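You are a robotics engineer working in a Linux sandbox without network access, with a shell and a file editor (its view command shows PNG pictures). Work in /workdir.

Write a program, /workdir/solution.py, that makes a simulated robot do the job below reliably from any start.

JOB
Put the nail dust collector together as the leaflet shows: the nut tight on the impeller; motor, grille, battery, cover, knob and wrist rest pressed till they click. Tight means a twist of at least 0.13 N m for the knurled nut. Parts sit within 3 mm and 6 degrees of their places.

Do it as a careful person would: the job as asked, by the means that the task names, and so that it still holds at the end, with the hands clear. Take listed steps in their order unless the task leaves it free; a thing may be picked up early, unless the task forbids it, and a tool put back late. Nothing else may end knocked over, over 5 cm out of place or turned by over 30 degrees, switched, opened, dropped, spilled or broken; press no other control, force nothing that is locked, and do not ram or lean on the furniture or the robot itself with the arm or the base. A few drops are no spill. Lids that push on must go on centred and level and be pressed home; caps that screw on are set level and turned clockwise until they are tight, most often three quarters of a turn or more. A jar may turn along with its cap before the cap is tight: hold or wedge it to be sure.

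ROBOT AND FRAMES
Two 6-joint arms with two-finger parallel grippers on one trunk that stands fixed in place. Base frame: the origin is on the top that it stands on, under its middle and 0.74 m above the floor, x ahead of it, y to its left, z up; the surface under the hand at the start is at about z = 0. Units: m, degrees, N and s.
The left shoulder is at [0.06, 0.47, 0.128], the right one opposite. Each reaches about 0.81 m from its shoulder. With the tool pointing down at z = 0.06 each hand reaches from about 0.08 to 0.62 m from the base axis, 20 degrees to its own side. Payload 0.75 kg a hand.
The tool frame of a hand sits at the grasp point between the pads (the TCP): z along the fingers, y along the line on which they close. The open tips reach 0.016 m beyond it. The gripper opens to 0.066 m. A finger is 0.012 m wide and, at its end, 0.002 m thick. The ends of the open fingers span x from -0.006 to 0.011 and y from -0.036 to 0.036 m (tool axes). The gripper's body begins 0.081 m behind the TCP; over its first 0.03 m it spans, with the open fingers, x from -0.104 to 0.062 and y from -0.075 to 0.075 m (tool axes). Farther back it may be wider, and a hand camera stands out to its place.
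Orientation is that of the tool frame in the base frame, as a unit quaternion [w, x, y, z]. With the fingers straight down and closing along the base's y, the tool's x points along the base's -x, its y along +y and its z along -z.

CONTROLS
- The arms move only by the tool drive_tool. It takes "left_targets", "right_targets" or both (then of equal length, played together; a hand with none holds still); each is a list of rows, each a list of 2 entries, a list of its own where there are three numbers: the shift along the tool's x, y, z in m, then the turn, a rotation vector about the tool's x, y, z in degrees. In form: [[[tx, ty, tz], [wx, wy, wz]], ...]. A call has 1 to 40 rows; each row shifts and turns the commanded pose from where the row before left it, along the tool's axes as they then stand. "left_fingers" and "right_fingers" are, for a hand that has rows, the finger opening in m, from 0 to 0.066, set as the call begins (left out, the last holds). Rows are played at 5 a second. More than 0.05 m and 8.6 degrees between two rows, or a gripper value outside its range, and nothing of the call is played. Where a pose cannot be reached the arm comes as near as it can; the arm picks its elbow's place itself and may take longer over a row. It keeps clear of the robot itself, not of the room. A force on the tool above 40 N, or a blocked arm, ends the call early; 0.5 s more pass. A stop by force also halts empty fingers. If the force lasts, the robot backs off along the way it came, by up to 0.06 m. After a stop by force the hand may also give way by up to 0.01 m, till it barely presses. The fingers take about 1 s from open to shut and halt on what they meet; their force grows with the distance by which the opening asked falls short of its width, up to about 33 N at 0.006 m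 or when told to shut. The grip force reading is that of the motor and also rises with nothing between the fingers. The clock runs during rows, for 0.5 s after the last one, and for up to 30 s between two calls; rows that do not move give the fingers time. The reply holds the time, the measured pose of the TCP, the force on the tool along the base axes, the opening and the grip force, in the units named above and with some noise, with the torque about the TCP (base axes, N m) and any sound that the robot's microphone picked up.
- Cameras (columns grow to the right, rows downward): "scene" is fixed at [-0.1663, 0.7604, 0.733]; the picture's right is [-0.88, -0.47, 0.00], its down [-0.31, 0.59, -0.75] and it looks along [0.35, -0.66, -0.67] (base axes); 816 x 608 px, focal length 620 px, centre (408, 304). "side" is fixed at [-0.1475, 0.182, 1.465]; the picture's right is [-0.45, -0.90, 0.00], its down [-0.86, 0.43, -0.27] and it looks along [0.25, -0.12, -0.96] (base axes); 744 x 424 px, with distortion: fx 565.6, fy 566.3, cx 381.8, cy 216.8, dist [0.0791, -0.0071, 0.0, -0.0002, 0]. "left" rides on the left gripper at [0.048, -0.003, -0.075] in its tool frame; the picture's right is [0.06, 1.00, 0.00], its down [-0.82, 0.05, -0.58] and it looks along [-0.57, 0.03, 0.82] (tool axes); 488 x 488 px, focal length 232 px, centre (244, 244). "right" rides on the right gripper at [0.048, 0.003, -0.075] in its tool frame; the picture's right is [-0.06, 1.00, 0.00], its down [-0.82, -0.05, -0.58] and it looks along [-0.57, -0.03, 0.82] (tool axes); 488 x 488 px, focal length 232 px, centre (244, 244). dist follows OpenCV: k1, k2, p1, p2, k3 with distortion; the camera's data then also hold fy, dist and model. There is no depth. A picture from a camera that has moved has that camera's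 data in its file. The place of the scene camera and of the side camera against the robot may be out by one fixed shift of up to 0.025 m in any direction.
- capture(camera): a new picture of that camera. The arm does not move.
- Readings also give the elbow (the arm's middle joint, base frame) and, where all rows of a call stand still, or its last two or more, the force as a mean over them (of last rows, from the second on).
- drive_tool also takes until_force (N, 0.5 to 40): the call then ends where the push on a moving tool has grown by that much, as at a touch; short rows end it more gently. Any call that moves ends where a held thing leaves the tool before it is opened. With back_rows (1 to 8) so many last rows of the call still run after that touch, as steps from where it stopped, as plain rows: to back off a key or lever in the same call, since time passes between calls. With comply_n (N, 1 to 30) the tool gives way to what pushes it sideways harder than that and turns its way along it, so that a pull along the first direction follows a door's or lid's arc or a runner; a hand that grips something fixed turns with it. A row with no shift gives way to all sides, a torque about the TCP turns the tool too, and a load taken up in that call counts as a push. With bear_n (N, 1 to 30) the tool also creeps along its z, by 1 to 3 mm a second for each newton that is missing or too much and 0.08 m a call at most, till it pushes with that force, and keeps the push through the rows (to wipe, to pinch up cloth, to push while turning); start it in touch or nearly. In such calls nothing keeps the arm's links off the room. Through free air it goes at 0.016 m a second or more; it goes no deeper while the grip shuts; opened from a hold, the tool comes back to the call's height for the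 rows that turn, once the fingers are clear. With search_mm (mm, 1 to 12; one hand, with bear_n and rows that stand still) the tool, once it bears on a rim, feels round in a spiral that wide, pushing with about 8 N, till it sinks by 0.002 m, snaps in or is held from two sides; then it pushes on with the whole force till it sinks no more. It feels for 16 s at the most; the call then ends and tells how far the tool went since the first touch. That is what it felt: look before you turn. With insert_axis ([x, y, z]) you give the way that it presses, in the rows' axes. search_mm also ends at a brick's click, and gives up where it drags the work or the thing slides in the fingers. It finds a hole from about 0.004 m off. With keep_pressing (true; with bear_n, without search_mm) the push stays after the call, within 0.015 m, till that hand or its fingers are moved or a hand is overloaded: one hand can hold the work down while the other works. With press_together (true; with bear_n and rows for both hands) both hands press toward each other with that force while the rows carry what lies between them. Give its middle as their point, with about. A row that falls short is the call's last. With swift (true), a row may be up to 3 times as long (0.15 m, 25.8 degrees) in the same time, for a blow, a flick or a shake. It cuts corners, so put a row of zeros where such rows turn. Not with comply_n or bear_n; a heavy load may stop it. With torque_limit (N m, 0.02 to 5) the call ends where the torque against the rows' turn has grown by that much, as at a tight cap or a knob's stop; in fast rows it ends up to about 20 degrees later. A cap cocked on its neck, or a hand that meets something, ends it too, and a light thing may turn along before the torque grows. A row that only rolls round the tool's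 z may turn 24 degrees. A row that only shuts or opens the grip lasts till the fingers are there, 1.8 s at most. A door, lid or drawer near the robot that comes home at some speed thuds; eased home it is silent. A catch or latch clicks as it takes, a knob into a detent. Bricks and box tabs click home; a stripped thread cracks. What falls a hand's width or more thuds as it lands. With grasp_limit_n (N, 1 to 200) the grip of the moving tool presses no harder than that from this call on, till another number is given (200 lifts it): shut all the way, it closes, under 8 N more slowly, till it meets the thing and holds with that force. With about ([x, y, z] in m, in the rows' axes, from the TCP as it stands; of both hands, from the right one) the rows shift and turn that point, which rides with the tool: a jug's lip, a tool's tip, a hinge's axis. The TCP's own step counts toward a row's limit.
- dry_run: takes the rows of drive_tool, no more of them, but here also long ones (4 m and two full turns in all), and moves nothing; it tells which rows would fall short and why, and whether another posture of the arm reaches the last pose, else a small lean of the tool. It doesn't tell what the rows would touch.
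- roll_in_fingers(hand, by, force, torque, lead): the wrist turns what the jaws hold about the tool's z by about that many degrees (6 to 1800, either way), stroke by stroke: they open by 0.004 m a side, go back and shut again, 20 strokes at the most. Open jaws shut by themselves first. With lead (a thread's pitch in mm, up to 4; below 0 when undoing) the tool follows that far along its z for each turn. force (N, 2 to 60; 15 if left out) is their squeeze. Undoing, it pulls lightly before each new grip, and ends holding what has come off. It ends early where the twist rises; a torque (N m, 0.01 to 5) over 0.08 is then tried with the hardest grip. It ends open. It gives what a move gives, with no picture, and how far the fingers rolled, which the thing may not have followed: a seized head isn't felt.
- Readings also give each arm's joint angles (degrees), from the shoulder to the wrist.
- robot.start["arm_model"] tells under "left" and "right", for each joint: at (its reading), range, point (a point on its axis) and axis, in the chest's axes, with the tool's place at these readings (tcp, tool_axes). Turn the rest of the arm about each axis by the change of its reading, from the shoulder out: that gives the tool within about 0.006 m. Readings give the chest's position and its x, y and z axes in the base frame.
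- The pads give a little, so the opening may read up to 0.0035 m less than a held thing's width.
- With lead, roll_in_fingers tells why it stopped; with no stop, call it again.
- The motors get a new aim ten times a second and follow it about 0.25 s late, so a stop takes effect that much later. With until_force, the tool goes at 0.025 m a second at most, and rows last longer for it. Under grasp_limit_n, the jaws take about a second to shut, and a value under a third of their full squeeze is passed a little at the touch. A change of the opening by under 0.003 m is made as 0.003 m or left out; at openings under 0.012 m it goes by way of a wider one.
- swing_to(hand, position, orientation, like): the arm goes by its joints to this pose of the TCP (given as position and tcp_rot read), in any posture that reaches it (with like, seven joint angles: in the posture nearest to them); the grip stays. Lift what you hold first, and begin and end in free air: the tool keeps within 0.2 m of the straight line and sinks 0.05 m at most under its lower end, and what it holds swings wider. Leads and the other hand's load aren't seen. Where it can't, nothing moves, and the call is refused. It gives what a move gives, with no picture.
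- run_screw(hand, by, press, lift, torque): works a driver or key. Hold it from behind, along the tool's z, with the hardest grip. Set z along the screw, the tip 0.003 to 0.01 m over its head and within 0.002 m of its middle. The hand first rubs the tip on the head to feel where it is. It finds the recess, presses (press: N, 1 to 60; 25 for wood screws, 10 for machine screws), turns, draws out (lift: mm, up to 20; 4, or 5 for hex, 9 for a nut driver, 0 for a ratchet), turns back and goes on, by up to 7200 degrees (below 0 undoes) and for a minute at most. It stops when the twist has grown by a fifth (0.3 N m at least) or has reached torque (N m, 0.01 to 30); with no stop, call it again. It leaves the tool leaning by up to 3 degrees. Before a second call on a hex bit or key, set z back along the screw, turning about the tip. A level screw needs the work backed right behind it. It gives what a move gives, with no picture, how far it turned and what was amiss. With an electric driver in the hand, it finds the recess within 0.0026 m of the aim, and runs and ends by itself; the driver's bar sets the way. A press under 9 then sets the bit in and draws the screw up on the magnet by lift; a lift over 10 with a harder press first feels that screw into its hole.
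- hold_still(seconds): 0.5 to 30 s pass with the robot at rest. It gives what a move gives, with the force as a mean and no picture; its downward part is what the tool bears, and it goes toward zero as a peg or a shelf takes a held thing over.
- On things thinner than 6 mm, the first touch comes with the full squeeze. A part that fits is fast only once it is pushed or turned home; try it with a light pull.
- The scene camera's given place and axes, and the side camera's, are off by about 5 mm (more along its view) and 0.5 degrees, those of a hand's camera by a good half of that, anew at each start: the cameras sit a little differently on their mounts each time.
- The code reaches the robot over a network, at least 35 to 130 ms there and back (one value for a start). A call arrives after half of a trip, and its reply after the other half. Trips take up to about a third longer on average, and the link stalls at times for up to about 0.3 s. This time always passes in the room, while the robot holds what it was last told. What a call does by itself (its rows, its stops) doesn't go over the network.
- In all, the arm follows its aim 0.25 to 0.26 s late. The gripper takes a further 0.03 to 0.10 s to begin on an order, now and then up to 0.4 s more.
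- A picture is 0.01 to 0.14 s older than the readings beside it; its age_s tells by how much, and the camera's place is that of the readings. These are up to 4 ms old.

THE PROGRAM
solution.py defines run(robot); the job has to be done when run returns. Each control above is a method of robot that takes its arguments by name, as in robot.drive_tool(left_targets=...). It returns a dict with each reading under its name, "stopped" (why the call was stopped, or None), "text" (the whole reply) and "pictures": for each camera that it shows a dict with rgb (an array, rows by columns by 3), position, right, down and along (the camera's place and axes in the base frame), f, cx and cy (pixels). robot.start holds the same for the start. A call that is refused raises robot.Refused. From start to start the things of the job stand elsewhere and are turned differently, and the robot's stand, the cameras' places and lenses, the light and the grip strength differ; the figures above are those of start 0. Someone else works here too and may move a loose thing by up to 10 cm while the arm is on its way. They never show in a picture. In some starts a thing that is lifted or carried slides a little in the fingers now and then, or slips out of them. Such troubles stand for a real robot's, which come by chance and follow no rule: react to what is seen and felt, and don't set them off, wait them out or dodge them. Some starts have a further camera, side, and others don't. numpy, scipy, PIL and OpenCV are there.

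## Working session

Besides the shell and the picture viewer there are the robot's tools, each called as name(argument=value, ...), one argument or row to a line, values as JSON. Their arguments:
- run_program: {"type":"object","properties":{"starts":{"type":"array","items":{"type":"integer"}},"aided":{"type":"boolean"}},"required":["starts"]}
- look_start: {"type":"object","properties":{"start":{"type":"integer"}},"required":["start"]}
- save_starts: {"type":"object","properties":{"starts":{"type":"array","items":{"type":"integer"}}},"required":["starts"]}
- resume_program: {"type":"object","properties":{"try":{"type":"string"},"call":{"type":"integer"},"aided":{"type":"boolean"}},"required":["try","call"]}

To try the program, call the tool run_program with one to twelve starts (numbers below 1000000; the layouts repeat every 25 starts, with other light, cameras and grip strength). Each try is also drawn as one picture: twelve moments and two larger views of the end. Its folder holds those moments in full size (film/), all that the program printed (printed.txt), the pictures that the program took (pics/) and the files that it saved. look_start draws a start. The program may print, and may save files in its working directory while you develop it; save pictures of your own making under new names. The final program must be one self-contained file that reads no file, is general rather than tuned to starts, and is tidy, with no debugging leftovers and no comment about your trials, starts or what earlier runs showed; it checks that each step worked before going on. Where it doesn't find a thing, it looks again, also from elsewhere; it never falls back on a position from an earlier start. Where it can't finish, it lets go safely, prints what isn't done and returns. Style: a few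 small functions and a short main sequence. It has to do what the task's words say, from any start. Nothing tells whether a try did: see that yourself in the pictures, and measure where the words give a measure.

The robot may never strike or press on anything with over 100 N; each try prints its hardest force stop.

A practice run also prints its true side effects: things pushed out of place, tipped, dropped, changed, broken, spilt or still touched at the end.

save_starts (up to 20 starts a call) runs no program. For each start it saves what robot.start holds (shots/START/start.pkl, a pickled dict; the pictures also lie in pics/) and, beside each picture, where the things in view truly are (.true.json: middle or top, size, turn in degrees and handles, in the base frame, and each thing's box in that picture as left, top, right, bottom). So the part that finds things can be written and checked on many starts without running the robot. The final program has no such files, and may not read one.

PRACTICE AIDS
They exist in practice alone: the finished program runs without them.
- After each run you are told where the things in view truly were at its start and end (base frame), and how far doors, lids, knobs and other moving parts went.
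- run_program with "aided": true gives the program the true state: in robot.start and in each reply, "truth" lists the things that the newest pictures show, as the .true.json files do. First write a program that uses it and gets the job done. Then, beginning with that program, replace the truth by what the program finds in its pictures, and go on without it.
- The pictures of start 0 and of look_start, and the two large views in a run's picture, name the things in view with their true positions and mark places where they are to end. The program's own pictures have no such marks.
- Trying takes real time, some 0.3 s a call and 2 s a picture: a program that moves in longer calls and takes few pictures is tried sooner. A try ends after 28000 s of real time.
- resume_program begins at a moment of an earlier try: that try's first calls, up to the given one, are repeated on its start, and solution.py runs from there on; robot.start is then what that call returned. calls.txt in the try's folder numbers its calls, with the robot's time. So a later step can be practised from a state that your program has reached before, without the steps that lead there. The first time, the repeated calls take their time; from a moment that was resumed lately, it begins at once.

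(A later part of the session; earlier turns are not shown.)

run_program(
  starts=[32,42,43,45,46,47,48,49],
  aided=true,
)

```text
start 32: the program ran to its end; ended at 1448 s after 551 calls; force stops 0; side effects: none; picture: runs/029_start32/film.png
truly, at the start (base frame, m): fan impeller middle [0.446, 0.09, 0.006], turned -85.0 degrees; pleated filter middle [0.14, 0.102, 0.013], turned 96.0 degrees; fan motor middle [0.467, -0.178, 0.015], turned -38.0 degrees; knurled nut middle [0.442, -0.439, 0.005], turned 48.0 degrees; intake grille middle [0.302, 0.328, 0.009], turned 73.0 degrees; battery pack middle [0.308, -0.515, 0.021], turned 174.0 degrees; battery cover middle [0.061, -0.258, 0.008], turned 87.0 degrees; fan knob middle [0.137, -0.324, 0.008], turned 179.0 degrees; wrist rest middle [0.31, -0.337, 0.013], turned 17.0 degrees; dust collector housing middle [0.31, -0.1, 0.041], turned -90.0 degrees; dust collector leaflet middle [0.627, -0.163, 0.133], turned -93.0 degrees
truly, at the end (base frame, m): fan impeller middle [0.448, 0.087, 0.006], turned -85.0 degrees; pleated filter middle [0.14, 0.102, 0.013], turned 96.0 degrees; fan motor middle [0.439, -0.092, 0.012], turned 83.0 degrees; knurled nut middle [0.442, -0.439, 0.005], turned 48.0 degrees; intake grille middle [0.29, -0.07, 0.072], turned 0.0 degrees; battery pack middle [0.308, -0.515, 0.021], turned 174.0 degrees; battery cover middle [0.061, -0.258, 0.008], turned 87.0 degrees; fan knob middle [0.137, -0.324, 0.008], turned 179.0 degrees; wrist rest middle [0.381, -0.1, 0.083], turned -90.0 degrees; dust collector housing middle [0.31, -0.1, 0.041], turned -90.0 degrees

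SEARCH; 
SEARCH; Trouble with the motor: no hand can get at it.

SEARCH; Not done: motor (it is nowhere within reach).

grille l 1.7  589; 
DROP grille 181 [349. 138. 152.]; Trouble with the grille: it slipped out of the fingers.

SEARCH; 
grille l 1.6  684; 
DROP grille 222 [348. 92. 130.]; Trouble with the grille: it slipped out of the fingers.

SEARCH; 
grille l 1.6  780; tap [3.2 0.2 -7.9]; in [3.7 -1.8 -0.3]; SHOVE [-0.9 0.8 -1.5] True; p 18; p 27; p 35; UNCLICKED [0.2 -0.3 -8. ] True; seen [1.8 -0.3 1. ] 2 0.42; Trouble with the grille: it does not sit in its place.

grille l 3.3 via 887; 
grille l 1.6  919; tap [-0.5 1.3 -2.9]; in [-0.3 0.7 1.9]; SHOVE [-0.5 0.2 -0.2] True; p 18; p 27; thudsnap ; 
rest r 0.1  971; 
DROP rest 358 [376. -96. 111.]; Trouble with the rest: it slipped out of the fingers.

SEARCH; Trouble with the rest: no hand can get at it.

SEARCH; 
rest r 4.8 via 1136; Trouble with the rest: it has been moved.

rest r 8.1  1150; Trouble with the rest: it has been moved.

rest r 3.4 via 1170; Trouble with the rest: it has been moved.

rest r 6.0  1212; 
DROP rest 454 [375. -97. 100.]; Trouble with the rest: it slipped out of the fingers.
seen [0.7 0. 0.6] 0 0.18; Trouble with the rest: it does not sit in its place.

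SEARCH; 
rest r 0.2 via 1357; 
rest r 0.1  1383; tap [0.2 0.6 -0.2]; tap [1. -1.9 -2. ]; in [0.6 -2.5 1.1]; p 18; p 27;  snap; 
calls 551 time 1448 cpu 568 MB 368

start 42: the program ran to its end; ended at 1183 s after 493 calls; force stops 0; side effects: none; picture: runs/029_start42/film.png
truly, at the start (base frame, m): fan impeller middle [0.418, 0.146, 0.006], turned 8.0 degrees; pleated filter middle [0.196, 0.122, 0.013], turned 111.0 degrees; fan motor middle [0.476, -0.102, 0.015], turned 160.0 degrees; knurled nut middle [0.215, -0.447, 0.005], turned -9.0 degrees; intake grille middle [0.253, 0.295, 0.009], turned 4.0 degrees; battery pack middle [0.559, -0.35, 0.021], turned 1.0 degrees; battery cover middle [0.161, -0.347, 0.008], turned 65.0 degrees; fan knob middle [0.262, -0.465, 0.008], turned 34.0 degrees; wrist rest middle [0.346, -0.31, 0.013], turned -149.0 degrees; dust collector housing middle [0.31, -0.1, 0.041], turned -90.0 degrees; dust collector leaflet middle [0.647, -0.047, 0.133], turned -91.0 degrees
truly, at the end (base frame, m): fan impeller middle [0.418, 0.146, 0.006], turned 8.0 degrees; pleated filter middle [0.196, 0.122, 0.013], turned 111.0 degrees; fan motor middle [0.291, -0.067, 0.032], turned -38.0 degrees; knurled nut middle [0.215, -0.447, 0.005], turned -9.0 degrees; intake grille middle [0.29, -0.07, 0.072], turned 0.0 degrees; battery pack middle [0.412, -0.399, 0.021], turned -89.0 degrees; battery cover middle [0.161, -0.347, 0.008], turned 65.0 degrees; fan knob middle [0.262, -0.465, 0.008], turned 34.0 degrees; wrist rest middle [0.381, -0.1, 0.083], turned -90.0 degrees; dust collector housing middle [0.31, -0.1, 0.041], turned -90.0 degrees

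motor r 8.2 via 146; 
motor r 4.4  185; 
DROP motor 80 [292. -65. 70.]; Trouble with the motor: it slipped out of the fingers.
seen [0.7 -4.7 -1.4] 1 0.4; Trouble with the motor: it does not sit in its place.

motor r 8.0  220; Trouble with the motor: it has been moved.

motor r 11.2  247; Trouble with the motor: it has been moved.
Trouble with the motor: no hand can get at it.

SEARCH; 
battery r 0.7 via 400; Trouble with the motor: no hand can get at it.

SEARCH; 
motor r 5.5 via 572; 
motor r 4.5  604; tap [-1.2 -1. -0.1]; tap [-0.1 -0.5 -0.4]; tap [-1.  0.3 0. ]; tap [0.3 0. -0.1]; p 18; p 27; p 35; search; Trouble with the motor: it does not go in.
Not done: motor (all tries failed).

grille l 1.7  796; 
DROP grille 332 [296. -76. 94.]; Trouble with the grille: it slipped out of the fingers.
seen [-0.5 -0.3 1.8] 0 0.62; p 18; p 27; poke [-1.8 -3.2 8.4];  snap; 
rest r 0.1  900; 
DROP rest 371 [383. -98. 91.]; Trouble with the rest: it slipped out of the fingers.
seen [-0.3 -0.3 6.5] 0 0.71; Trouble with the rest: it does not sit in its place.

rest r 0.3 via 932; 
rest r 0.1  965; 
DROP rest 411 [366. -95. 114.]; Trouble with the rest: it slipped out of the fingers.

SEARCH; 
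rest r 0.2 via 1104; 
rest r 0.1  1134; tap [0.7 -1.9 -2.9]; in [0.5 -2.  1.2]; p 18; p 27;  snap; 
calls 493 time 1182 cpu 309 MB 361

start 43: the program ran to its end; ended at 1609 s after 714 calls; force stops 0; side effects: none; picture: runs/029_start43/film.png
truly, at the start (base frame, m): fan impeller middle [0.43, 0.177, 0.006], turned -82.0 degrees; pleated filter middle [0.154, 0.177, 0.013], turned 160.0 degrees; fan motor middle [0.412, -0.127, 0.015], turned -129.0 degrees; knurled nut middle [-0.025, -0.245, 0.005], turned 165.0 degrees; intake grille middle [0.344, 0.36, 0.009], turned -115.0 degrees; battery pack middle [0.191, -0.253, 0.021], turned 174.0 degrees; battery cover middle [0.213, -0.429, 0.008], turned 149.0 degrees; fan knob middle [0.108, -0.116, 0.008], turned -56.0 degrees; wrist rest middle [0.387, -0.295, 0.013], turned -119.0 degrees; dust collector housing middle [0.26, -0.05, 0.041], turned -90.0 degrees; dust collector leaflet middle [0.591, -0.14, 0.133], turned -85.0 degrees
truly, at the end (base frame, m): fan impeller middle [0.43, 0.177, 0.006], turned -82.0 degrees; pleated filter middle [0.154, 0.177, 0.013], turned 160.0 degrees; fan motor middle [0.24, -0.02, 0.026], turned -91.0 degrees; knurled nut middle [-0.029, -0.247, 0.005], turned 165.0 degrees; intake grille middle [0.015, -0.225, 0.014], turned -151.0 degrees; battery pack middle [0.191, -0.253, 0.021], turned 174.0 degrees; battery cover middle [0.213, -0.429, 0.008], turned 149.0 degrees; fan knob middle [0.108, -0.116, 0.008], turned -56.0 degrees; wrist rest middle [0.372, -0.27, 0.013], turned -119.0 degrees

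motor r 10.1 via 146; Trouble with the motor: it has been moved.

motor r 16.6 via 175; Trouble with the motor: it slipped out of the fingers.

SEARCH; 
motor l 12.9 via 313; 
motor l 4.5  355; Trouble with the motor: it slipped out of the fingers.

SEARCH; 
motor l 4.5  449; 
DROP motor 173 [267. 35. 118.]; Trouble with the motor: it slipped out of the fingers.

SEARCH; 
motor l 4.6  544; tap [0.1 0.2 -3.8]; in [0.6 -0.  1. ]; p 18; thudsnap ; 
grille l 0.3  611; Trouble with the grille: it slipped out of the fingers.

SEARCH; 
grille l 0.3  691; 
DROP grille 287 [240. -23. 111.]; Trouble with the grille: it slipped out of the fingers.

SEARCH; 
grille r 0.0 via 822; 
grille r 0.0  852; Trouble with the grille: it slipped out of the fingers.

SEARCH; 
grille r 0.0  940; Trouble with the grille: it slipped out of the fingers.
Not done: grille (it is nowhere within reach).

rest r 0.2  972; 
DROP rest 412 [328. -47. 98.]; Trouble with the rest: it slipped out of the fingers.
seen [1.5 1.5 10.8] 0 0.76; Trouble with the rest: it does not sit in its place.

rest r 0.2 via 1002; 
rest r 0.1  1037; 
DROP rest 450 [330. -49. 112.]; Trouble with the rest: it slipped out of the fingers.

SEARCH; 
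rest r 10.4  1135; Trouble with the rest: it slipped out of the fingers.

SEARCH; 
rest r 4.5 via 1224; 
rest r 0.1  1256; tap [-0.5 0.9 -0.9]; tap [0.3 0.4 -1.1]; tap [-0.1 -0.3 -1.2]; tap [-1.3 -0.7 -1.4]; p 18; p 27; p 35; search; Trouble with the rest: it does not go in.

SEARCH; 
rest r 0.1  1490; tap [0.2 -0.2 -0.7]; tap [-0.8 0.2 -1.1]; tap [0.5 0.4 -0.4]; tap [-0.4 -1.8 -1. ]; p 18; p 27; p 35; search; Trouble with the rest: it does not go in.
Not done: rest (the housing is lost).

calls 714 time 1609 cpu 453 MB 361

start 45: the program ran to its end; ended at 1034 s after 447 calls; force stops 1, the hardest at 44 N; side effects: none; picture: runs/029_start45/film.png
truly, at the start (base frame, m): fan impeller middle [0.32, 0.168, 0.006], turned -63.0 degrees; pleated filter middle [0.116, 0.245, 0.013], turned 8.0 degrees; fan motor middle [0.526, -0.29, 0.015], turned 137.0 degrees; knurled nut middle [0.096, -0.349, 0.005], turned 90.0 degrees; intake grille middle [0.5, 0.353, 0.009], turned 76.0 degrees; battery pack middle [0.421, -0.011, 0.021], turned -127.0 degrees; battery cover middle [0.419, -0.161, 0.008], turned 90.0 degrees; fan knob middle [0.019, -0.316, 0.008], turned -28.0 degrees; wrist rest middle [0.284, -0.319, 0.013], turned -81.0 degrees; dust collector housing middle [0.26, -0.05, 0.041], turned -90.0 degrees; dust collector leaflet middle [0.583, -0.027, 0.133], turned -89.0 degrees
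truly, at the end (base frame, m): fan impeller middle [0.32, 0.168, 0.006], turned -63.0 degrees; pleated filter middle [0.116, 0.245, 0.013], turned 8.0 degrees; fan motor middle [0.255, -0.043, 0.032], turned 6.0 degrees; knurled nut middle [0.096, -0.349, 0.005], turned 90.0 degrees; intake grille middle [0.24, -0.02, 0.072], turned 0.0 degrees; battery pack middle [0.422, -0.01, 0.021], turned -128.0 degrees; battery cover middle [0.417, -0.162, 0.008], turned 90.0 degrees; fan knob middle [0.019, -0.316, 0.008], turned -28.0 degrees; wrist rest middle [0.407, -0.104, 0.024], turned -68.0 degrees

motor r 10.1 via 149; 
motor r 7.5 via 201; 
motor r 4.5  245; 
DROP motor 109 [241. -17. 49.]; Trouble with the motor: it slipped out of the fingers.
seen [-0.9 0.7 0.6] 1 0.3; p 18; p 27; p 35; poke [-4.5 3.1 9.4]; seen [-1. -1.  2.2] 1 0.35; p 18; p 27; p 35; poke [-7.3 4.8 -2.9]; seen [-0.7 -1.  0.4] 1 0.32; p 18; p 27; p 35; poke [-5.  5.8 -6.5]; Not done: motor (it does not click).

grille l 0.3  439; 
DROP grille 176 [304. 251. 221.]; Trouble with the grille: it slipped out of the fingers.

SEARCH; 
grille l 0.3  529; 
DROP grille 215 [236. -19. 112.]; Trouble with the grille: it slipped out of the fingers.

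SEARCH; 
grille r 0.2 via 661; 
grille r 0.0  699; tap [-0.4 -0.8 -0.1]; in [-0.4 -0.8 4.9]; SHOVE [1.6 1.3 2.4] True; p 18; p 27; thud snap; 
rest r 0.4  760; 
DROP rest 323 [329. -50. 114.]; Trouble with the rest: it slipped out of the fingers.

SEARCH; 
rest r 3.7  846; Trouble with the rest: it lies askew in the fingers.

rest r 5.1  880; Trouble with the rest: it has been moved.

rest r 5.2  888; Trouble with the rest: it has been moved.

rest r 3.2  901; Trouble with the rest: it lies askew in the fingers.

rest r 5.5  931; Trouble with the rest: it lies askew in the fingers.

rest r 6.3  964; Trouble with the rest: it has been moved.

rest r 7.3  977; Trouble with the rest: it lies askew in the fingers.

rest r 8.6  1012; Trouble with the rest: it has been moved.

rest r 8.1  1021; Trouble with the rest: it has been moved.
Not done: rest (all tries failed).

calls 447 time 1034 cpu 200 MB 365

start 46: the program ran to its end; ended at 1477 s after 563 calls; force stops 0; side effects: none; picture: runs/029_start46/film.png
truly, at the start (base frame, m): fan impeller middle [0.378, 0.271, 0.006], turned -147.0 degrees; pleated filter middle [0.024, 0.162, 0.013], turned -50.0 degrees; fan motor middle [0.261, -0.11, 0.015], turned 177.0 degrees; knurled nut middle [0.079, -0.304, 0.005], turned 93.0 degrees; intake grille middle [0.292, 0.463, 0.009], turned -122.0 degrees; battery pack middle [0.171, -0.117, 0.021], turned -104.0 degrees; battery cover middle [0.219, -0.225, 0.008], turned 52.0 degrees; fan knob middle [0.091, -0.07, 0.008], turned -56.0 degrees; wrist rest middle [0.384, -0.222, 0.013], turned -93.0 degrees; dust collector housing middle [0.26, 0.05, 0.041], turned -90.0 degrees; dust collector leaflet middle [0.602, 0.012, 0.133],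 turned -88.0 degrees
truly, at the end (base frame, m): fan impeller middle [0.378, 0.271, 0.006], turned -147.0 degrees; pleated filter middle [0.024, 0.162, 0.013], turned -50.0 degrees; fan motor middle [0.264, 0.089, 0.027], turned 7.0 degrees; knurled nut middle [0.079, -0.304, 0.005], turned 93.0 degrees; intake grille middle [0.226, 0.076, 0.079], turned -180.0 degrees; battery pack middle [0.171, -0.117, 0.021], turned -104.0 degrees; battery cover middle [0.219, -0.225, 0.008], turned 52.0 degrees; fan knob middle [0.091, -0.07, 0.008], turned -56.0 degrees; wrist rest middle [0.331, 0.05, 0.083], turned -90.0 degrees

motor r 11.6 via 145; 
motor r 5.2  179; 
DROP motor 79 [243. 73. 117.]; Trouble with the motor: it slipped out of the fingers.

SEARCH; Trouble with the motor: no hand can get at it.

SEARCH; Trouble with the motor: no hand can get at it.

SEARCH; Trouble with the motor: no hand can get at it.
Not done: motor (it is nowhere within reach).

grille l 0.0  639; 
DROP grille 217 [341. 320. 126.]; Trouble with the grille: it slipped out of the fingers.

SEARCH; 
grille l 0.0  742; 
DROP grille 259 [241. 74. 89.]; Trouble with the grille: it slipped out of the fingers.
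seen [1.5 0.9 -1. ] 1 0.42; p 18; p 27; p 35; poke [3.8 10.2 13.6]; seen [1.4 1. -0.8] 0 0.49; p 18; p 27; p 35; poke [2.6 6.8 13.8]; seen [1.2 1. -0.6] 0 0.46; p 18; p 27; p 35; poke [-3.5 5. 14.6]; Not done: grille (it does not click).

rest r 2.1  950; 
DROP rest 344 [327. 53. 99.]; Trouble with the rest: it slipped out of the fingers.
seen [4.7 0.9 -0.4] 2 0.41; Trouble with the rest: it does not sit in its place.

rest l 0.4 via 995; Trouble with the rest: it slipped out of the fingers.

SEARCH; 
rest l 3.0 via 1134; 
rest l 1.7  1167; 
DROP rest 429 [325. 58. 111.]; Trouble with the rest: it slipped out of the fingers.

SEARCH; 
rest l 1.9 via 1308; 
rest l 1.7  1340; tap [0.6 -2.5 -5.1]; in [1.4 -3.7 3.1]; SHOVE [1.5 -2.9 2.4] False; tap [0.2 -0.4 0.8]; tap [-0.1 0.4 0.8]; tap [0.6 -1.4 -4.6]; in [1.4 -2.4 2.3]; p 18; p 27; snap ; 
calls 563 time 1477 cpu 453 MB 367

start 47: the program ran to its end; ended at 1169 s after 513 calls; force stops 1, the hardest at 40 N; side effects: none; picture: runs/029_start47/film.png
truly, at the start (base frame, m): fan impeller middle [0.475, 0.231, 0.006], turned -108.0 degrees; pleated filter middle [0.193, 0.212, 0.013], turned 69.0 degrees; fan motor middle [0.096, -0.216, 0.015], turned 48.0 degrees; knurled nut middle [0.394, -0.19, 0.005], turned 147.0 degrees; intake grille middle [0.264, 0.453, 0.009], turned -24.0 degrees; battery pack middle [0.503, -0.186, 0.021], turned -118.0 degrees; battery cover middle [0.242, -0.206, 0.008], turned -65.0 degrees; fan knob middle [0.326, -0.148, 0.008], turned -38.0 degrees; wrist rest middle [0.298, -0.371, 0.013], turned 110.0 degrees; dust collector housing middle [0.31, 0.0, 0.041], turned -90.0 degrees; dust collector leaflet middle [0.661, 0.033, 0.133], turned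 -89.0 degrees
truly, at the end (base frame, m): fan impeller middle [0.475, 0.231, 0.006], turned -108.0 degrees; pleated filter middle [0.19, 0.213, 0.013], turned 71.0 degrees; fan motor middle [0.29, 0.03, 0.026], turned 90.0 degrees; knurled nut middle [0.394, -0.19, 0.005], turned 147.0 degrees; intake grille middle [0.29, 0.03, 0.072], turned -90.0 degrees; battery pack middle [0.503, -0.186, 0.021], turned -118.0 degrees; battery cover middle [0.242, -0.206, 0.008], turned -65.0 degrees; fan knob middle [0.326, -0.148, 0.008], turned -38.0 degrees; wrist rest middle [0.423, 0.003, 0.019], turned 90.0 degrees

motor r 8.0 via 152; 
motor r 4.9  188; 
DROP motor 77 [196. -43. 148.]; Trouble with the motor: it slipped out of the fingers.

SEARCH; 
motor r 4.9  281; tap [-0.6 -0.2 -5.2]; in [-0.4 0.5 0.4]; p 18;  thudsnap; 
grille l 0.0  333; 
DROP grille 145 [325. 78. 122.]; Trouble with the grille: it slipped out of the fingers.

SEARCH; 
grille l 0.0  430; 
DROP grille 186 [295. 25. 162.]; Trouble with the grille: it slipped out of the fingers.

SEARCH; 
grille r 2.3 via 564; 
grille r 1.1  597; tap [-0.1 -0.6 -1.5]; in [-0.2 0.2 0.6]; p 18; p 27;  snap; 
rest r 2.6  666; 
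DROP rest 288 [403. -220. 138.]; Trouble with the rest: it slipped out of the fingers.

SEARCH; 
rest r 2.3  750; 
DROP rest 326 [397. -10. 113.]; Trouble with the rest: it slipped out of the fingers.

SEARCH; 
rest r 2.1  834; tap [-0.5 -0.3 -0.2]; tap [0.7 0.5 0.3]; tap [1.3 -0.9 -0.2]; tap [-0.8 1.3 0.1]; p 18; p 27; p 35; search; Trouble with the rest: it does not go in.

SEARCH; 
rest r 2.2  1110; Trouble with the rest: it slipped out of the fingers.
seen [-2.2 -0.  5.4] 1 0.1; Trouble with the rest: it does not sit in its place.
Not done: rest (it is nowhere within reach).

calls 513 time 1169 cpu 277 MB 367

start 48: the program ran to its end; ended at 1115 s after 464 calls; force stops 0; side effects: none; picture: runs/029_start48/film.png
truly, at the start (base frame, m): fan impeller middle [0.357, 0.303, 0.006], turned -93.0 degrees; pleated filter middle [0.008, 0.193, 0.013], turned -56.0 degrees; fan motor middle [0.271, -0.156, 0.015], turned 102.0 degrees; knurled nut middle [-0.082, 0.042, 0.005], turned -68.0 degrees; intake grille middle [0.283, 0.492, 0.009], turned -108.0 degrees; battery pack middle [0.373, 0.187, 0.021], turned 22.0 degrees; battery cover middle [0.121, -0.211, 0.008], turned 66.0 degrees; fan knob middle [0.272, -0.038, 0.008], turned 144.0 degrees; wrist rest middle [0.384, -0.058, 0.013], turned -115.0 degrees; dust collector housing middle [0.21, 0.1, 0.041], turned -90.0 degrees; dust collector leaflet middle [0.563, 0.132, 0.133], turned -89.0 degrees
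truly, at the end (base frame, m): fan impeller middle [0.357, 0.302, 0.006], turned -93.0 degrees; pleated filter middle [0.008, 0.193, 0.013], turned -56.0 degrees; fan motor middle [0.158, 0.138, 0.032], turned -170.0 degrees; knurled nut middle [-0.082, 0.042, 0.005], turned -68.0 degrees; intake grille middle [0.19, 0.13, 0.072], turned -180.0 degrees; battery pack middle [0.373, 0.187, 0.021], turned 22.0 degrees; battery cover middle [0.121, -0.211, 0.008], turned 66.0 degrees; fan knob middle [0.272, -0.038, 0.008], turned 144.0 degrees; wrist rest middle [0.281, 0.1, 0.083], turned -90.0 degrees

motor l 8.3 via 155; 
motor r 5.6  207; 
DROP motor 89 [190. 134. 42.]; Trouble with the motor: it slipped out of the fingers.
seen [0.6 1. -0.1] 1 0.33; p 18; p 27; p 35; poke [4.6 5.5 15.3]; seen [1.3 1.7 -1.4] 1 0.31; p 18; p 27; p 35; poke [-0.3 12.4 -2.8]; seen [0.4 1. 1.5] 0 0.37; p 18; p 27; p 35; poke [3.7 3.9 -8.8]; Not done: motor (it does not click).

grille l 0.0  406; 
DROP grille 166 [310. 300. 121.]; Trouble with the grille: it slipped out of the fingers.

SEARCH; 
grille l 0.0  489; 
DROP grille 209 [195. 122. 86.]; Trouble with the grille: it slipped out of the fingers.
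seen [-1.9 -0.2 5.1] 1 0.54; Trouble with the grille: it does not sit in its place.

grille r 4.6 via 542; 
grille r 2.3  576; tap [-0.4 0. -4. ]; in [0.1 0.6 0.7]; p 18; p 27; thud snap; 
rest r 2.6  644; 
DROP rest 278 [285. 103. 107.]; Trouble with the rest: it slipped out of the fingers.
seen [0.7 -1.1 3.6] 1 0.35; p 18; p 27; p 35; poke [-0.6 -0.3 27.2]; seen [2.  1.7 -5.5] 3 0.57; p 18; p 27; p 35; poke [12.  3.2 -5.5]; seen [2.1 2.1 -5.4] 3 0.62; Trouble with the rest: it does not sit in its place.

rest r 4.6 via 784; Trouble with the rest: it slipped out of the fingers.

SEARCH; 
rest r 5.8 via 927; 
rest r 4.1  959; 
DROP rest 410 [284. 97. 90.]; Trouble with the rest: it slipped out of the fingers.
seen [-1.1 0.1 6.2] 0 0.6; Trouble with the rest: it does not sit in its place.

rest r 6.8 via 1022; 
rest r 4.1  1052; tap [0.  0.5 -8. ]; in [0.6 1.3 2. ]; p 18; p 27;  snap; 
calls 464 time 1114 cpu 184 MB 361

start 49: the program ran to its end; ended at 1419 s after 657 calls; force stops 3, the hardest at 42 N; side effects: none; picture: runs/029_start49/film.png
truly, at the start (base frame, m): fan impeller middle [0.448, 0.179, 0.006], turned -87.0 degrees; pleated filter middle [0.237, 0.237, 0.013], turned -94.0 degrees; fan motor middle [0.469, -0.14, 0.015], turned 126.0 degrees; knurled nut middle [0.296, -0.187, 0.005], turned -150.0 degrees; intake grille middle [0.328, 0.401, 0.009], turned -77.0 degrees; battery pack middle [0.378, -0.182, 0.021], turned 89.0 degrees; battery cover middle [0.031, -0.249, 0.008], turned 155.0 degrees; fan knob middle [0.244, -0.199, 0.008], turned -82.0 degrees; wrist rest middle [0.388, -0.29, 0.013], turned 5.0 degrees; dust collector housing middle [0.31, 0.0, 0.041], turned -90.0 degrees; dust collector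 leaflet middle [0.646, -0.031, 0.133], turned -88.0 degrees
truly, at the end (base frame, m): fan impeller middle [0.415, 0.197, 0.006], turned -85.0 degrees; pleated filter middle [0.237, 0.237, 0.013], turned -94.0 degrees; fan motor middle [0.276, 0.039, 0.032], turned 90.0 degrees; knurled nut middle [0.296, -0.187, 0.005], turned -150.0 degrees; intake grille middle [0.041, 0.179, 0.009], turned -180.0 degrees; battery pack middle [0.378, -0.182, 0.021], turned 89.0 degrees; battery cover middle [0.031, -0.249, 0.008], turned 155.0 degrees; fan knob middle [0.244, -0.199, 0.008], turned -82.0 degrees; wrist rest middle [0.381, 0.0, 0.083], turned 90.0 degrees

motor r 8.9 via 143; 
motor r 4.9  185; 
DROP motor 84 [290. 37. 35.]; Trouble with the motor: it slipped out of the fingers.
seen [1. 3. -3.] 1 0.27; Trouble with the motor: it does not sit in its place.

SEARCH; 
impeller l 0.2 via 303; 
impeller l 0.2 via 334; 
impeller l 0.2 via 361; 
impeller l 0.2 via 393; 
impeller l 0.2 via 426; 
impeller l 0.2 via 455; 
impeller l 0.2 via 485; Not done: motor (all tries failed).

grille l 0.1  522; 
DROP grille 263 [290. 26. 93.]; Trouble with the grille: it slipped out of the fingers.
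seen [-0.1 -0.1 3.7] 3 0.47; Trouble with the grille: it does not sit in its place.

grille l 0.0 via 556; Trouble with the grille: it slipped out of the fingers.

SEARCH; 
grille l 0.3 via 698; Trouble with the grille: it slipped out of the fingers.

SEARCH; 
grille l 0.2 via 841; 
grille l 0.1  869; 
DROP grille 403 [291. 26. 93.]; Trouble with the grille: it slipped out of the fingers.
seen [2.4 1.4 -4.2] 0 0.39; p 18; p 27; p 35; poke [-3.7 5.1 15.2]; seen [3.5 1.8 -4.4] 1 0.43; Trouble with the grille: it does not sit in its place.

grille l 0.1 via 957; Trouble with the grille: the left arm was held up.

grille l 0.1 via 981; Trouble with the grille: the left arm was held up.

grille l 0.6 via 1020; Not done: grille (all tries failed).

rest r 1.7  1059; Trouble with the rest: it has been moved.

rest r 2.1  1071; 
DROP rest 497 [419. -63. 119.]; Trouble with the rest: it slipped out of the fingers.

SEARCH; 
rest r 3.8 via 1163; 
rest r 1.6  1206; 
DROP rest 568 [429. -153. 129.]; Trouble with the rest: it slipped out of the fingers.

SEARCH; 
rest r 3.5  1303; tap [-0.8 -0.1 -1.1]; tap [-0.1 -0.1 -0.7]; tap [-0.4 0.9 -0.9]; tap [0.2 1.3 -1.1]; p 18; p 27; search;  thudsnap; 
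calls 657 time 1419 cpu 362 MB 368
```

```bash
cd /workdir; ls; wc -l src/*.py; cat src/a_geo.py src/b_parts.py
```

```text
dev
pics
runs
shots
solution.py
src
src_016
src_021
src_023
src_024
src_026
start0
  135 src/a_geo.py
  142 src/b_parts.py
  263 src/c_arm.py
  177 src/d_see.py
  117 src/e_find.py
  181 src/f_bench.py
  133 src/g_plan.py
  156 src/h_work.py
  260 src/i_fit.py
 1564 total
"""Puts the nail dust collector together with two arms and their hand cameras.

Lengths are in mm, poses are 4x4 matrices in the base frame, joint angles are in radians.
"""
import itertools
from collections import namedtuple
from contextlib import suppress
from dataclasses import dataclass, replace
from functools import lru_cache

import cv2
import numpy as np
from numpy.linalg import inv, norm
from scipy.optimize import least_squares
from scipy.spatial.transform import Rotation

X, Y, Z = np.eye(3)
DEG = np.pi / 180
DOWN = np.diag([-1.0, 1.0, -1.0, 1.0])


# ---------------------------------------------------------------- geometry

def pose(position=(0, 0, 0), rotation=np.eye(3)):
    matrix = np.eye(4)
    matrix[:3, :3], matrix[:3, 3] = rotation, position
    return matrix


def twist(vector):
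    """The pose made of a shift and a rotation vector."""
    return pose(vector[:3], cv2.Rodrigues(np.array(vector[3:], float))[0])


def untwist(matrix):
    return np.r_[matrix[:3, 3], Rotation.from_matrix(matrix[:3, :3]).as_rotvec()]


def turn(axis, degrees):
    return twist(np.r_[0, 0, 0, axis * degrees * DEG])


def at(x=0.0, y=0.0, z=0.0, yaw=0.0):
    return pose((x, y, z)) @ turn(Z, yaw)


def apply(matrix, points):
    return points @ matrix[:3, :3].T + matrix[:3, 3]


def heading(vector):
    return np.arctan2(vector[1], vector[0]) / DEG


def gap(start, goal):
    """The shift and the turn from one pose to another, along the base axes."""
    return np.r_[goal[:3, 3] - start[:3, 3], untwist(goal @ inv(start))[3:]]


def spread(shift, degrees):
    """Six standard deviations from those of the shift and of the turn."""
    return np.r_[np.ones(3) * shift, np.ones(3) * degrees * DEG]


def box(a, b, z0, z1, r=0.0, x=0.0, y=0.0, soft=0.0):
    """An upright prism with the half sides a and b, the corner radius r and rims of the radius soft."""
    return x, y, a, b, r, z0, z1, soft


def disc(r, z0, z1, x=0.0, y=0.0):
    return box(r, r, z0, z1, r, x, y)


def distance(prism, points):
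    def corner(u, v, r):
        return np.hypot(np.maximum(u + r, 0), np.maximum(v + r, 0)) + np.minimum(np.maximum(u, v) + r, 0) - r

    x, y, a, b, r, z0, z1, soft = prism
    side = corner(np.abs(points[..., 0] - x) - a, np.abs(points[..., 1] - y) - b, r)
    return corner(side, np.maximum(z0 - points[..., 2], points[..., 2] - z1), soft)


def line(start, end, count):
    """Edge samples along a line: rows of a point and a direction."""
    start, end = np.array(start, float), np.array(end, float)
    points = start + np.outer((np.arange(count) + 0.5) / count, end - start)
    return np.c_[points, np.tile((end - start) / norm(end - start), (count, 1))]


def rim(prism, z, step):
    """Edge samples round a prism at the height z."""
    x, y, a, b, r = prism[:5]
    corners = np.array([(a - r, b - r, 0), (r - a, b - r, 0), (r - a, r - b, 0), (a - r, r - b, 0)]) + (x, y, z)
    samples = []
    for k, (corner, following) in enumerate(zip(corners, np.roll(corners, -1, 0))):
        count = round(r * np.pi / 2 / step)
        angle = (k + (np.arange(count) + 0.5) / max(count, 1)) * np.pi / 2
        out = np.c_[np.cos(angle), np.sin(angle), 0 * angle]
        samples.append(np.c_[corner + r * out, np.cross(Z, out)])
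        out = r * turn(Z, 90 * k + 90)[:3, 0]
        if norm(following - corner) > 1:
            samples.append(line(corner + out, following + out, max(1, int(norm(following - corner) / step))))
    return np.vstack(samples)


def moved(matrix, samples):
    return np.c_[apply(matrix, samples[:, :3]), samples[:, 3:] @ matrix[:3, :3].T]


class Shape:
    """Prisms less hollows, with the edges and the round walls that show in a picture.

    Each wall is a disc and the frame that it stands in. Blanks are parts of another colour.
    """

    def __init__(self, solids, edges, hollows=(), walls=(), blanks=()):
        self.solids, self.edges, self.hollows, self.walls, self.blanks = solids, np.vstack(edges), hollows, walls, blanks
        self.radius = max(np.hypot(abs(x) + a - r, abs(y) + b - r) + r for x, y, a, b, r, *_ in solids)

    def distance(self, points):
        result = np.min([distance(solid, points) for solid in self.solids], 0)
        for hollow in self.hollows:
            result = np.maximum(result, -distance(hollow, points))
        return result

    def outline(self, eye):
        """The edges and, as seen from the eye, the flanks of the round walls."""
        samples = [self.edges]
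        for (x, y, r, _, _, z0, z1, _), frame in self.walls:
            towards = apply(inv(frame), eye)[:2] - (x, y)
            half = np.arccos(min(1, r / norm(towards))) / DEG
            for angle in heading(towards) + np.array([half, -half]):
                foot = (x, y, 0) + r * turn(Z, angle)[:3, 0]
                samples.append(moved(frame, line(foot + z0 * Z, foot + z1 * Z, int(np.clip((z1 - z0) / 2, 2, 30)))))
        return np.vstack(samples)


# ---------------------------------------------------------------- the kit

WELL, BAY, SHAFT, PEGS = (-20.1, 30.05), (-2.1, -71.2), (-69.0, -71.0), (71.0, 0.0)


def housing_shape():
    body, bay = box(95, 105, 3, 69, 7.5), box(35.7, 19.7, 40, 99, 0, *BAY)
    recess, tray = box(67.2, 67.2, 61, 99, 0, *WELL), box(63.2, 63.2, 46.2, 99, 0, *WELL)
    well, seat = disc(57.9, 12, 99, *WELL), box(16.8, 16.8, 5, 99, 0, *WELL)
    pins = [disc(3, 69, 80, *SHAFT), disc(4, 69, 81, PEGS[0], -60), disc(4, 69, 81, PEGS[0], 60)]
    edges = [rim(body, 69, 7), rim(body, 3, 14), rim(recess, 69, 9), rim(bay, 69, 7),
             rim(well, 46.2, 10), rim(well, 12, 10), rim(seat, 11.5, 6)]
    edges += [rim(box(3, 3, 0, 0, 0, WELL[0], WELL[1] + y), 5, 6) for y in (-8, 8)]
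    return Shape([body, *pins], edges, [recess, tray, well, seat, bay])


def leaflet_shape(lean=153):
    steps = [box(95 - k * lean / 16, 210, 0, 33 * k + 33, 0, 95 + k * lean / 16, 0) for k in range(8)]
    corners = [(0, -210, 0), (0, 210, 0), (lean, 210, 265), (lean, -210, 265)]
    return Shape(steps, [line(corners[k - 1], corners[k], 25) for k in range(4)])


def motor_shape(a=16, t=5):
    plate, can, lid, shaft = box(a, a, 0, t), disc(14.8, t, 16.4), disc(14, 16.4, 17.8), disc(3, 17.8, 39.4)
    edges = [rim(plate, 0, 3), rim(plate, t, 3), rim(can, t, 4), rim(can, 16.4, 3), rim(lid, 17.8, 3), rim(shaft, 17.8, 2.4),
             rim(disc(2.2, 0, 0), 39.4, 2), *(line((x, y, 0), (x, y, t), 2) for x in (a, -a) for y in (a, -a))]
    return Shape([plate, can, lid, shaft], edges, walls=[(can, at()), (shaft, at())])


def impeller_shape(r=51.65, t=2, hub=11.7, hole=3.25):
    plate, boss = disc(r, 0, t), disc(hub, t, 12)
    return Shape([plate, boss], [rim(plate, t, 5), rim(boss, 12, 2.5), rim(disc(hole, 0, 12), 12, 1.5)])


def nut_shape(top=11.38, r=11.75, hole=3.25):
    return Shape([disc(top, 0, 9)], [rim(disc(top, 0, 9), 9, 2), rim(disc(hole, 0, 9), 9, 1.5), rim(disc(r, 0, 9), 0, 3)])


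def filter_shape(a=62.5, t=13, inner=57.35, bar=3.95, r=8.6):
    frame, knob = box(a, a, 0, t), disc(r, t, 26)
    panes = [box((inner - bar) / 2, inner, -1, t + 0.1, 0, side * (inner + bar) / 2) for side in (1, -1)]
    return Shape([frame, knob], [rim(frame, t, 5), rim(frame, 0, 9), rim(knob, 26, 2.5), *(rim(p, t, 7) for p in panes)],
                 blanks=panes)


def grille_shape(a=66.5, t=5, inner=59.7, r=16.45):
    frame, knob = box(a, a, 0, t), disc(r, t, 17)
    return Shape([frame, knob], [rim(frame, t, 5), rim(frame, 0, 9), rim(box(inner, inner, 0, t), t, 7), rim(knob, 17, 3)])


def block_shape(a, b, h, r):
    body = box(a, b, 0, h, r)
    return Shape([body], [rim(body, h, 3), rim(body, 0, 4)])


def knob_shape(top=11.1, r=11.8, h=14.8):
    return Shape([disc(top, 0, h)], [rim(disc(top, 0, h), h, 2), rim(disc(r, 0, h), 0, 3)], walls=[(disc(r, 1, h - 3), at())])


def rest_shape(a=92, b=19, h=13, r=8):
    """A cushion: all of its edges are rounded, so that only their flanks show."""
    walls = [(disc(r, r - w, w - r, i * (u - r), j * (v - r)), at(z=h) @ frame) for i in (1, -1) for j in (1, -1)
             for u, v, w, frame in ((a, b, h, at()), (h, b, a, turn(Y, 90)), (a, h, b, turn(X, 90)))]
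    core = [rim(box(a - r - 1, b - r - 1, 0, 0), z, 8) for z in (1.5, 2 * h - 1.5)]
    return Shape([box(a, b, 0, 2 * h, r, soft=r)], core, walls=walls)


@dataclass
class Lie:
    """One way in which a thing can lie on the table."""
    levels: tuple  # two heights between which its plan stays the same
    period: float  # the turn after which it looks the same, 0 if it is round
    poses: tuple = (at(),)  # the poses that it may have then, the usual one first


@dataclass
class Thing:
    """Something on the table, with all that is needed to find it, hold it and fit it."""
    name: str
    shape: Shape
    colour: tuple  # ranges of red over green, blue over green and brightness, in logs against the table
    lies: list
    width: float = 0.0  # between the fingers
    grip: float = 0.0  # height of the fingertips over its foot
    seat: np.ndarray = None  # its pose in the housing
    entry: float = 0.0  # how far over its seat it meets its guide
    sunk: float = 0.0  # how far over its seat its foot stays at most when it is lowered into that
    clicks: bool = True
    round: bool = True  # the fingers may take it from any side
    place: np.ndarray = None  # its pose as last seen
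    sure: float = 0.0  # how sure the last search was of that

    def footing(self):
        """How it lies, and the frame that it lies on."""
        ways = [(lie, body) for lie in self.lies for body in lie.poses]
        lie, body = max(ways, key=lambda way: way[1][2, :3] @ self.place[2, :3])
        return lie, self.place @ inv(body)

    def aloft(self):
        """Whether it lies on something other than the table."""
        return self.footing()[1][2, 3] > 6

    def sits(self, place, goal):
        """Whether, at this place, all of its foot is down in the guide that leads to the goal."""
        way = inv(goal) @ place
        return norm(way[:2, 3]) < 3 and apply(way, self.shape.edges[:, :3] * (1, 1, 0))[:, 2].max() < self.sunk


ANY = (-9, 9)
WHITE, METAL = ((0.11, 0.36), (-0.03, 0.2), (-0.9, 9)), ((0.09, 0.36), (-0.01, 0.3), ANY)
GREY, MINT = ((0.06, 0.36), (0.04, 0.3), (-9, 0.1)), ((-0.1, 0.12), (-0.05, 0.16), (0.1, 9))
DARK = (0.0, 0.4), (-0.05, 0.35), (-9, -0.2)
ORANGE, BRASS = ((0.6, 9), (-9, -0.2), ANY), ((0.1, 0.62), (-9, -0.1), ANY)
BLUE, GREEN, PINK = ((-9, 0.05), (0.22, 9), ANY), ((-9, -0.11), (-9, 0.05), ANY), ((0.38, 9), (-0.05, 0.45), ANY)


def kit():
    on_its_shaft = [at(-9, 0, 21.4) @ turn(Y, 119.2) @ turn(Z, roll) for roll in (0, 11, -11, 22, -22)]
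    on_its_side = Lie((15, 15), 360, (at(-12, 0, 16.4) @ turn(Y, 94.4), *on_its_shaft))
    return [
        Thing("housing", housing_shape(), WHITE, [Lie((5, 67), 360)]),
        Thing("leaflet", leaflet_shape(), WHITE, [Lie((0, 1), 360)]),
        Thing("motor", motor_shape(), METAL, [on_its_side, Lie((2, 7), 90)], 29, 9, at(*WELL, 6), 6, 3.5),
        Thing("impeller", impeller_shape(), ORANGE, [Lie((0, 3), 0)], 23.4, 4.5, at(*WELL, 24), 22, 18, clicks=False),
        Thing("nut", nut_shape(), BRASS, [Lie((2, 8), 0)], 24, 2, at(*WELL, 36), 10, 10, clicks=False),
        Thing("filter", filter_shape(), BLUE, [Lie((12, 12), 180)], 17.2, 15.5, at(*WELL, 49), 15, 6, clicks=False),
        Thing("grille", grille_shape(), GREY, [Lie((2, 5), 90)], 32.9, 7.5, at(*WELL, 64), 5, 3.5),
        Thing("battery", block_shape(34.8, 18.6, 42, 1), GREEN, [Lie((4, 40), 180)], 38, 33.5, at(*BAY, 40), 29, 20, round=False),
        Thing("cover", block_shape(38.5, 22.5, 16, 3), MINT, [Lie((15, 15), 180)], 45, 4, at(*BAY, 70), 12, 8, round=False),
        Thing("knob", knob_shape(), METAL, [Lie((3, 14), 0)], 24, 4, at(*SHAFT, 70), 11, 7),
        Thing("rest", rest_shape(), PINK, [Lie((6, 20), 180)], 38, 6, at(*PEGS, 70, 90), 11, 6, round=False),
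    ]


def fixture_shape():
    """The robot's own post and the feet of its arms."""
    pole = [disc(22, z, z + 25, -0.33 * (z - 88)) for z in range(100, 500, 25)]
    feet = [prism for y in (470, -470)
            for prism in (disc(106, 0, 25, 60, y), box(80, 70, 0, 60, 0, -60, y), disc(72, 0, 170, 60, y))]
    return Shape([disc(50, 0, 60), disc(33, 0, 105), *pole, *feet], [np.zeros((0, 6))])
```

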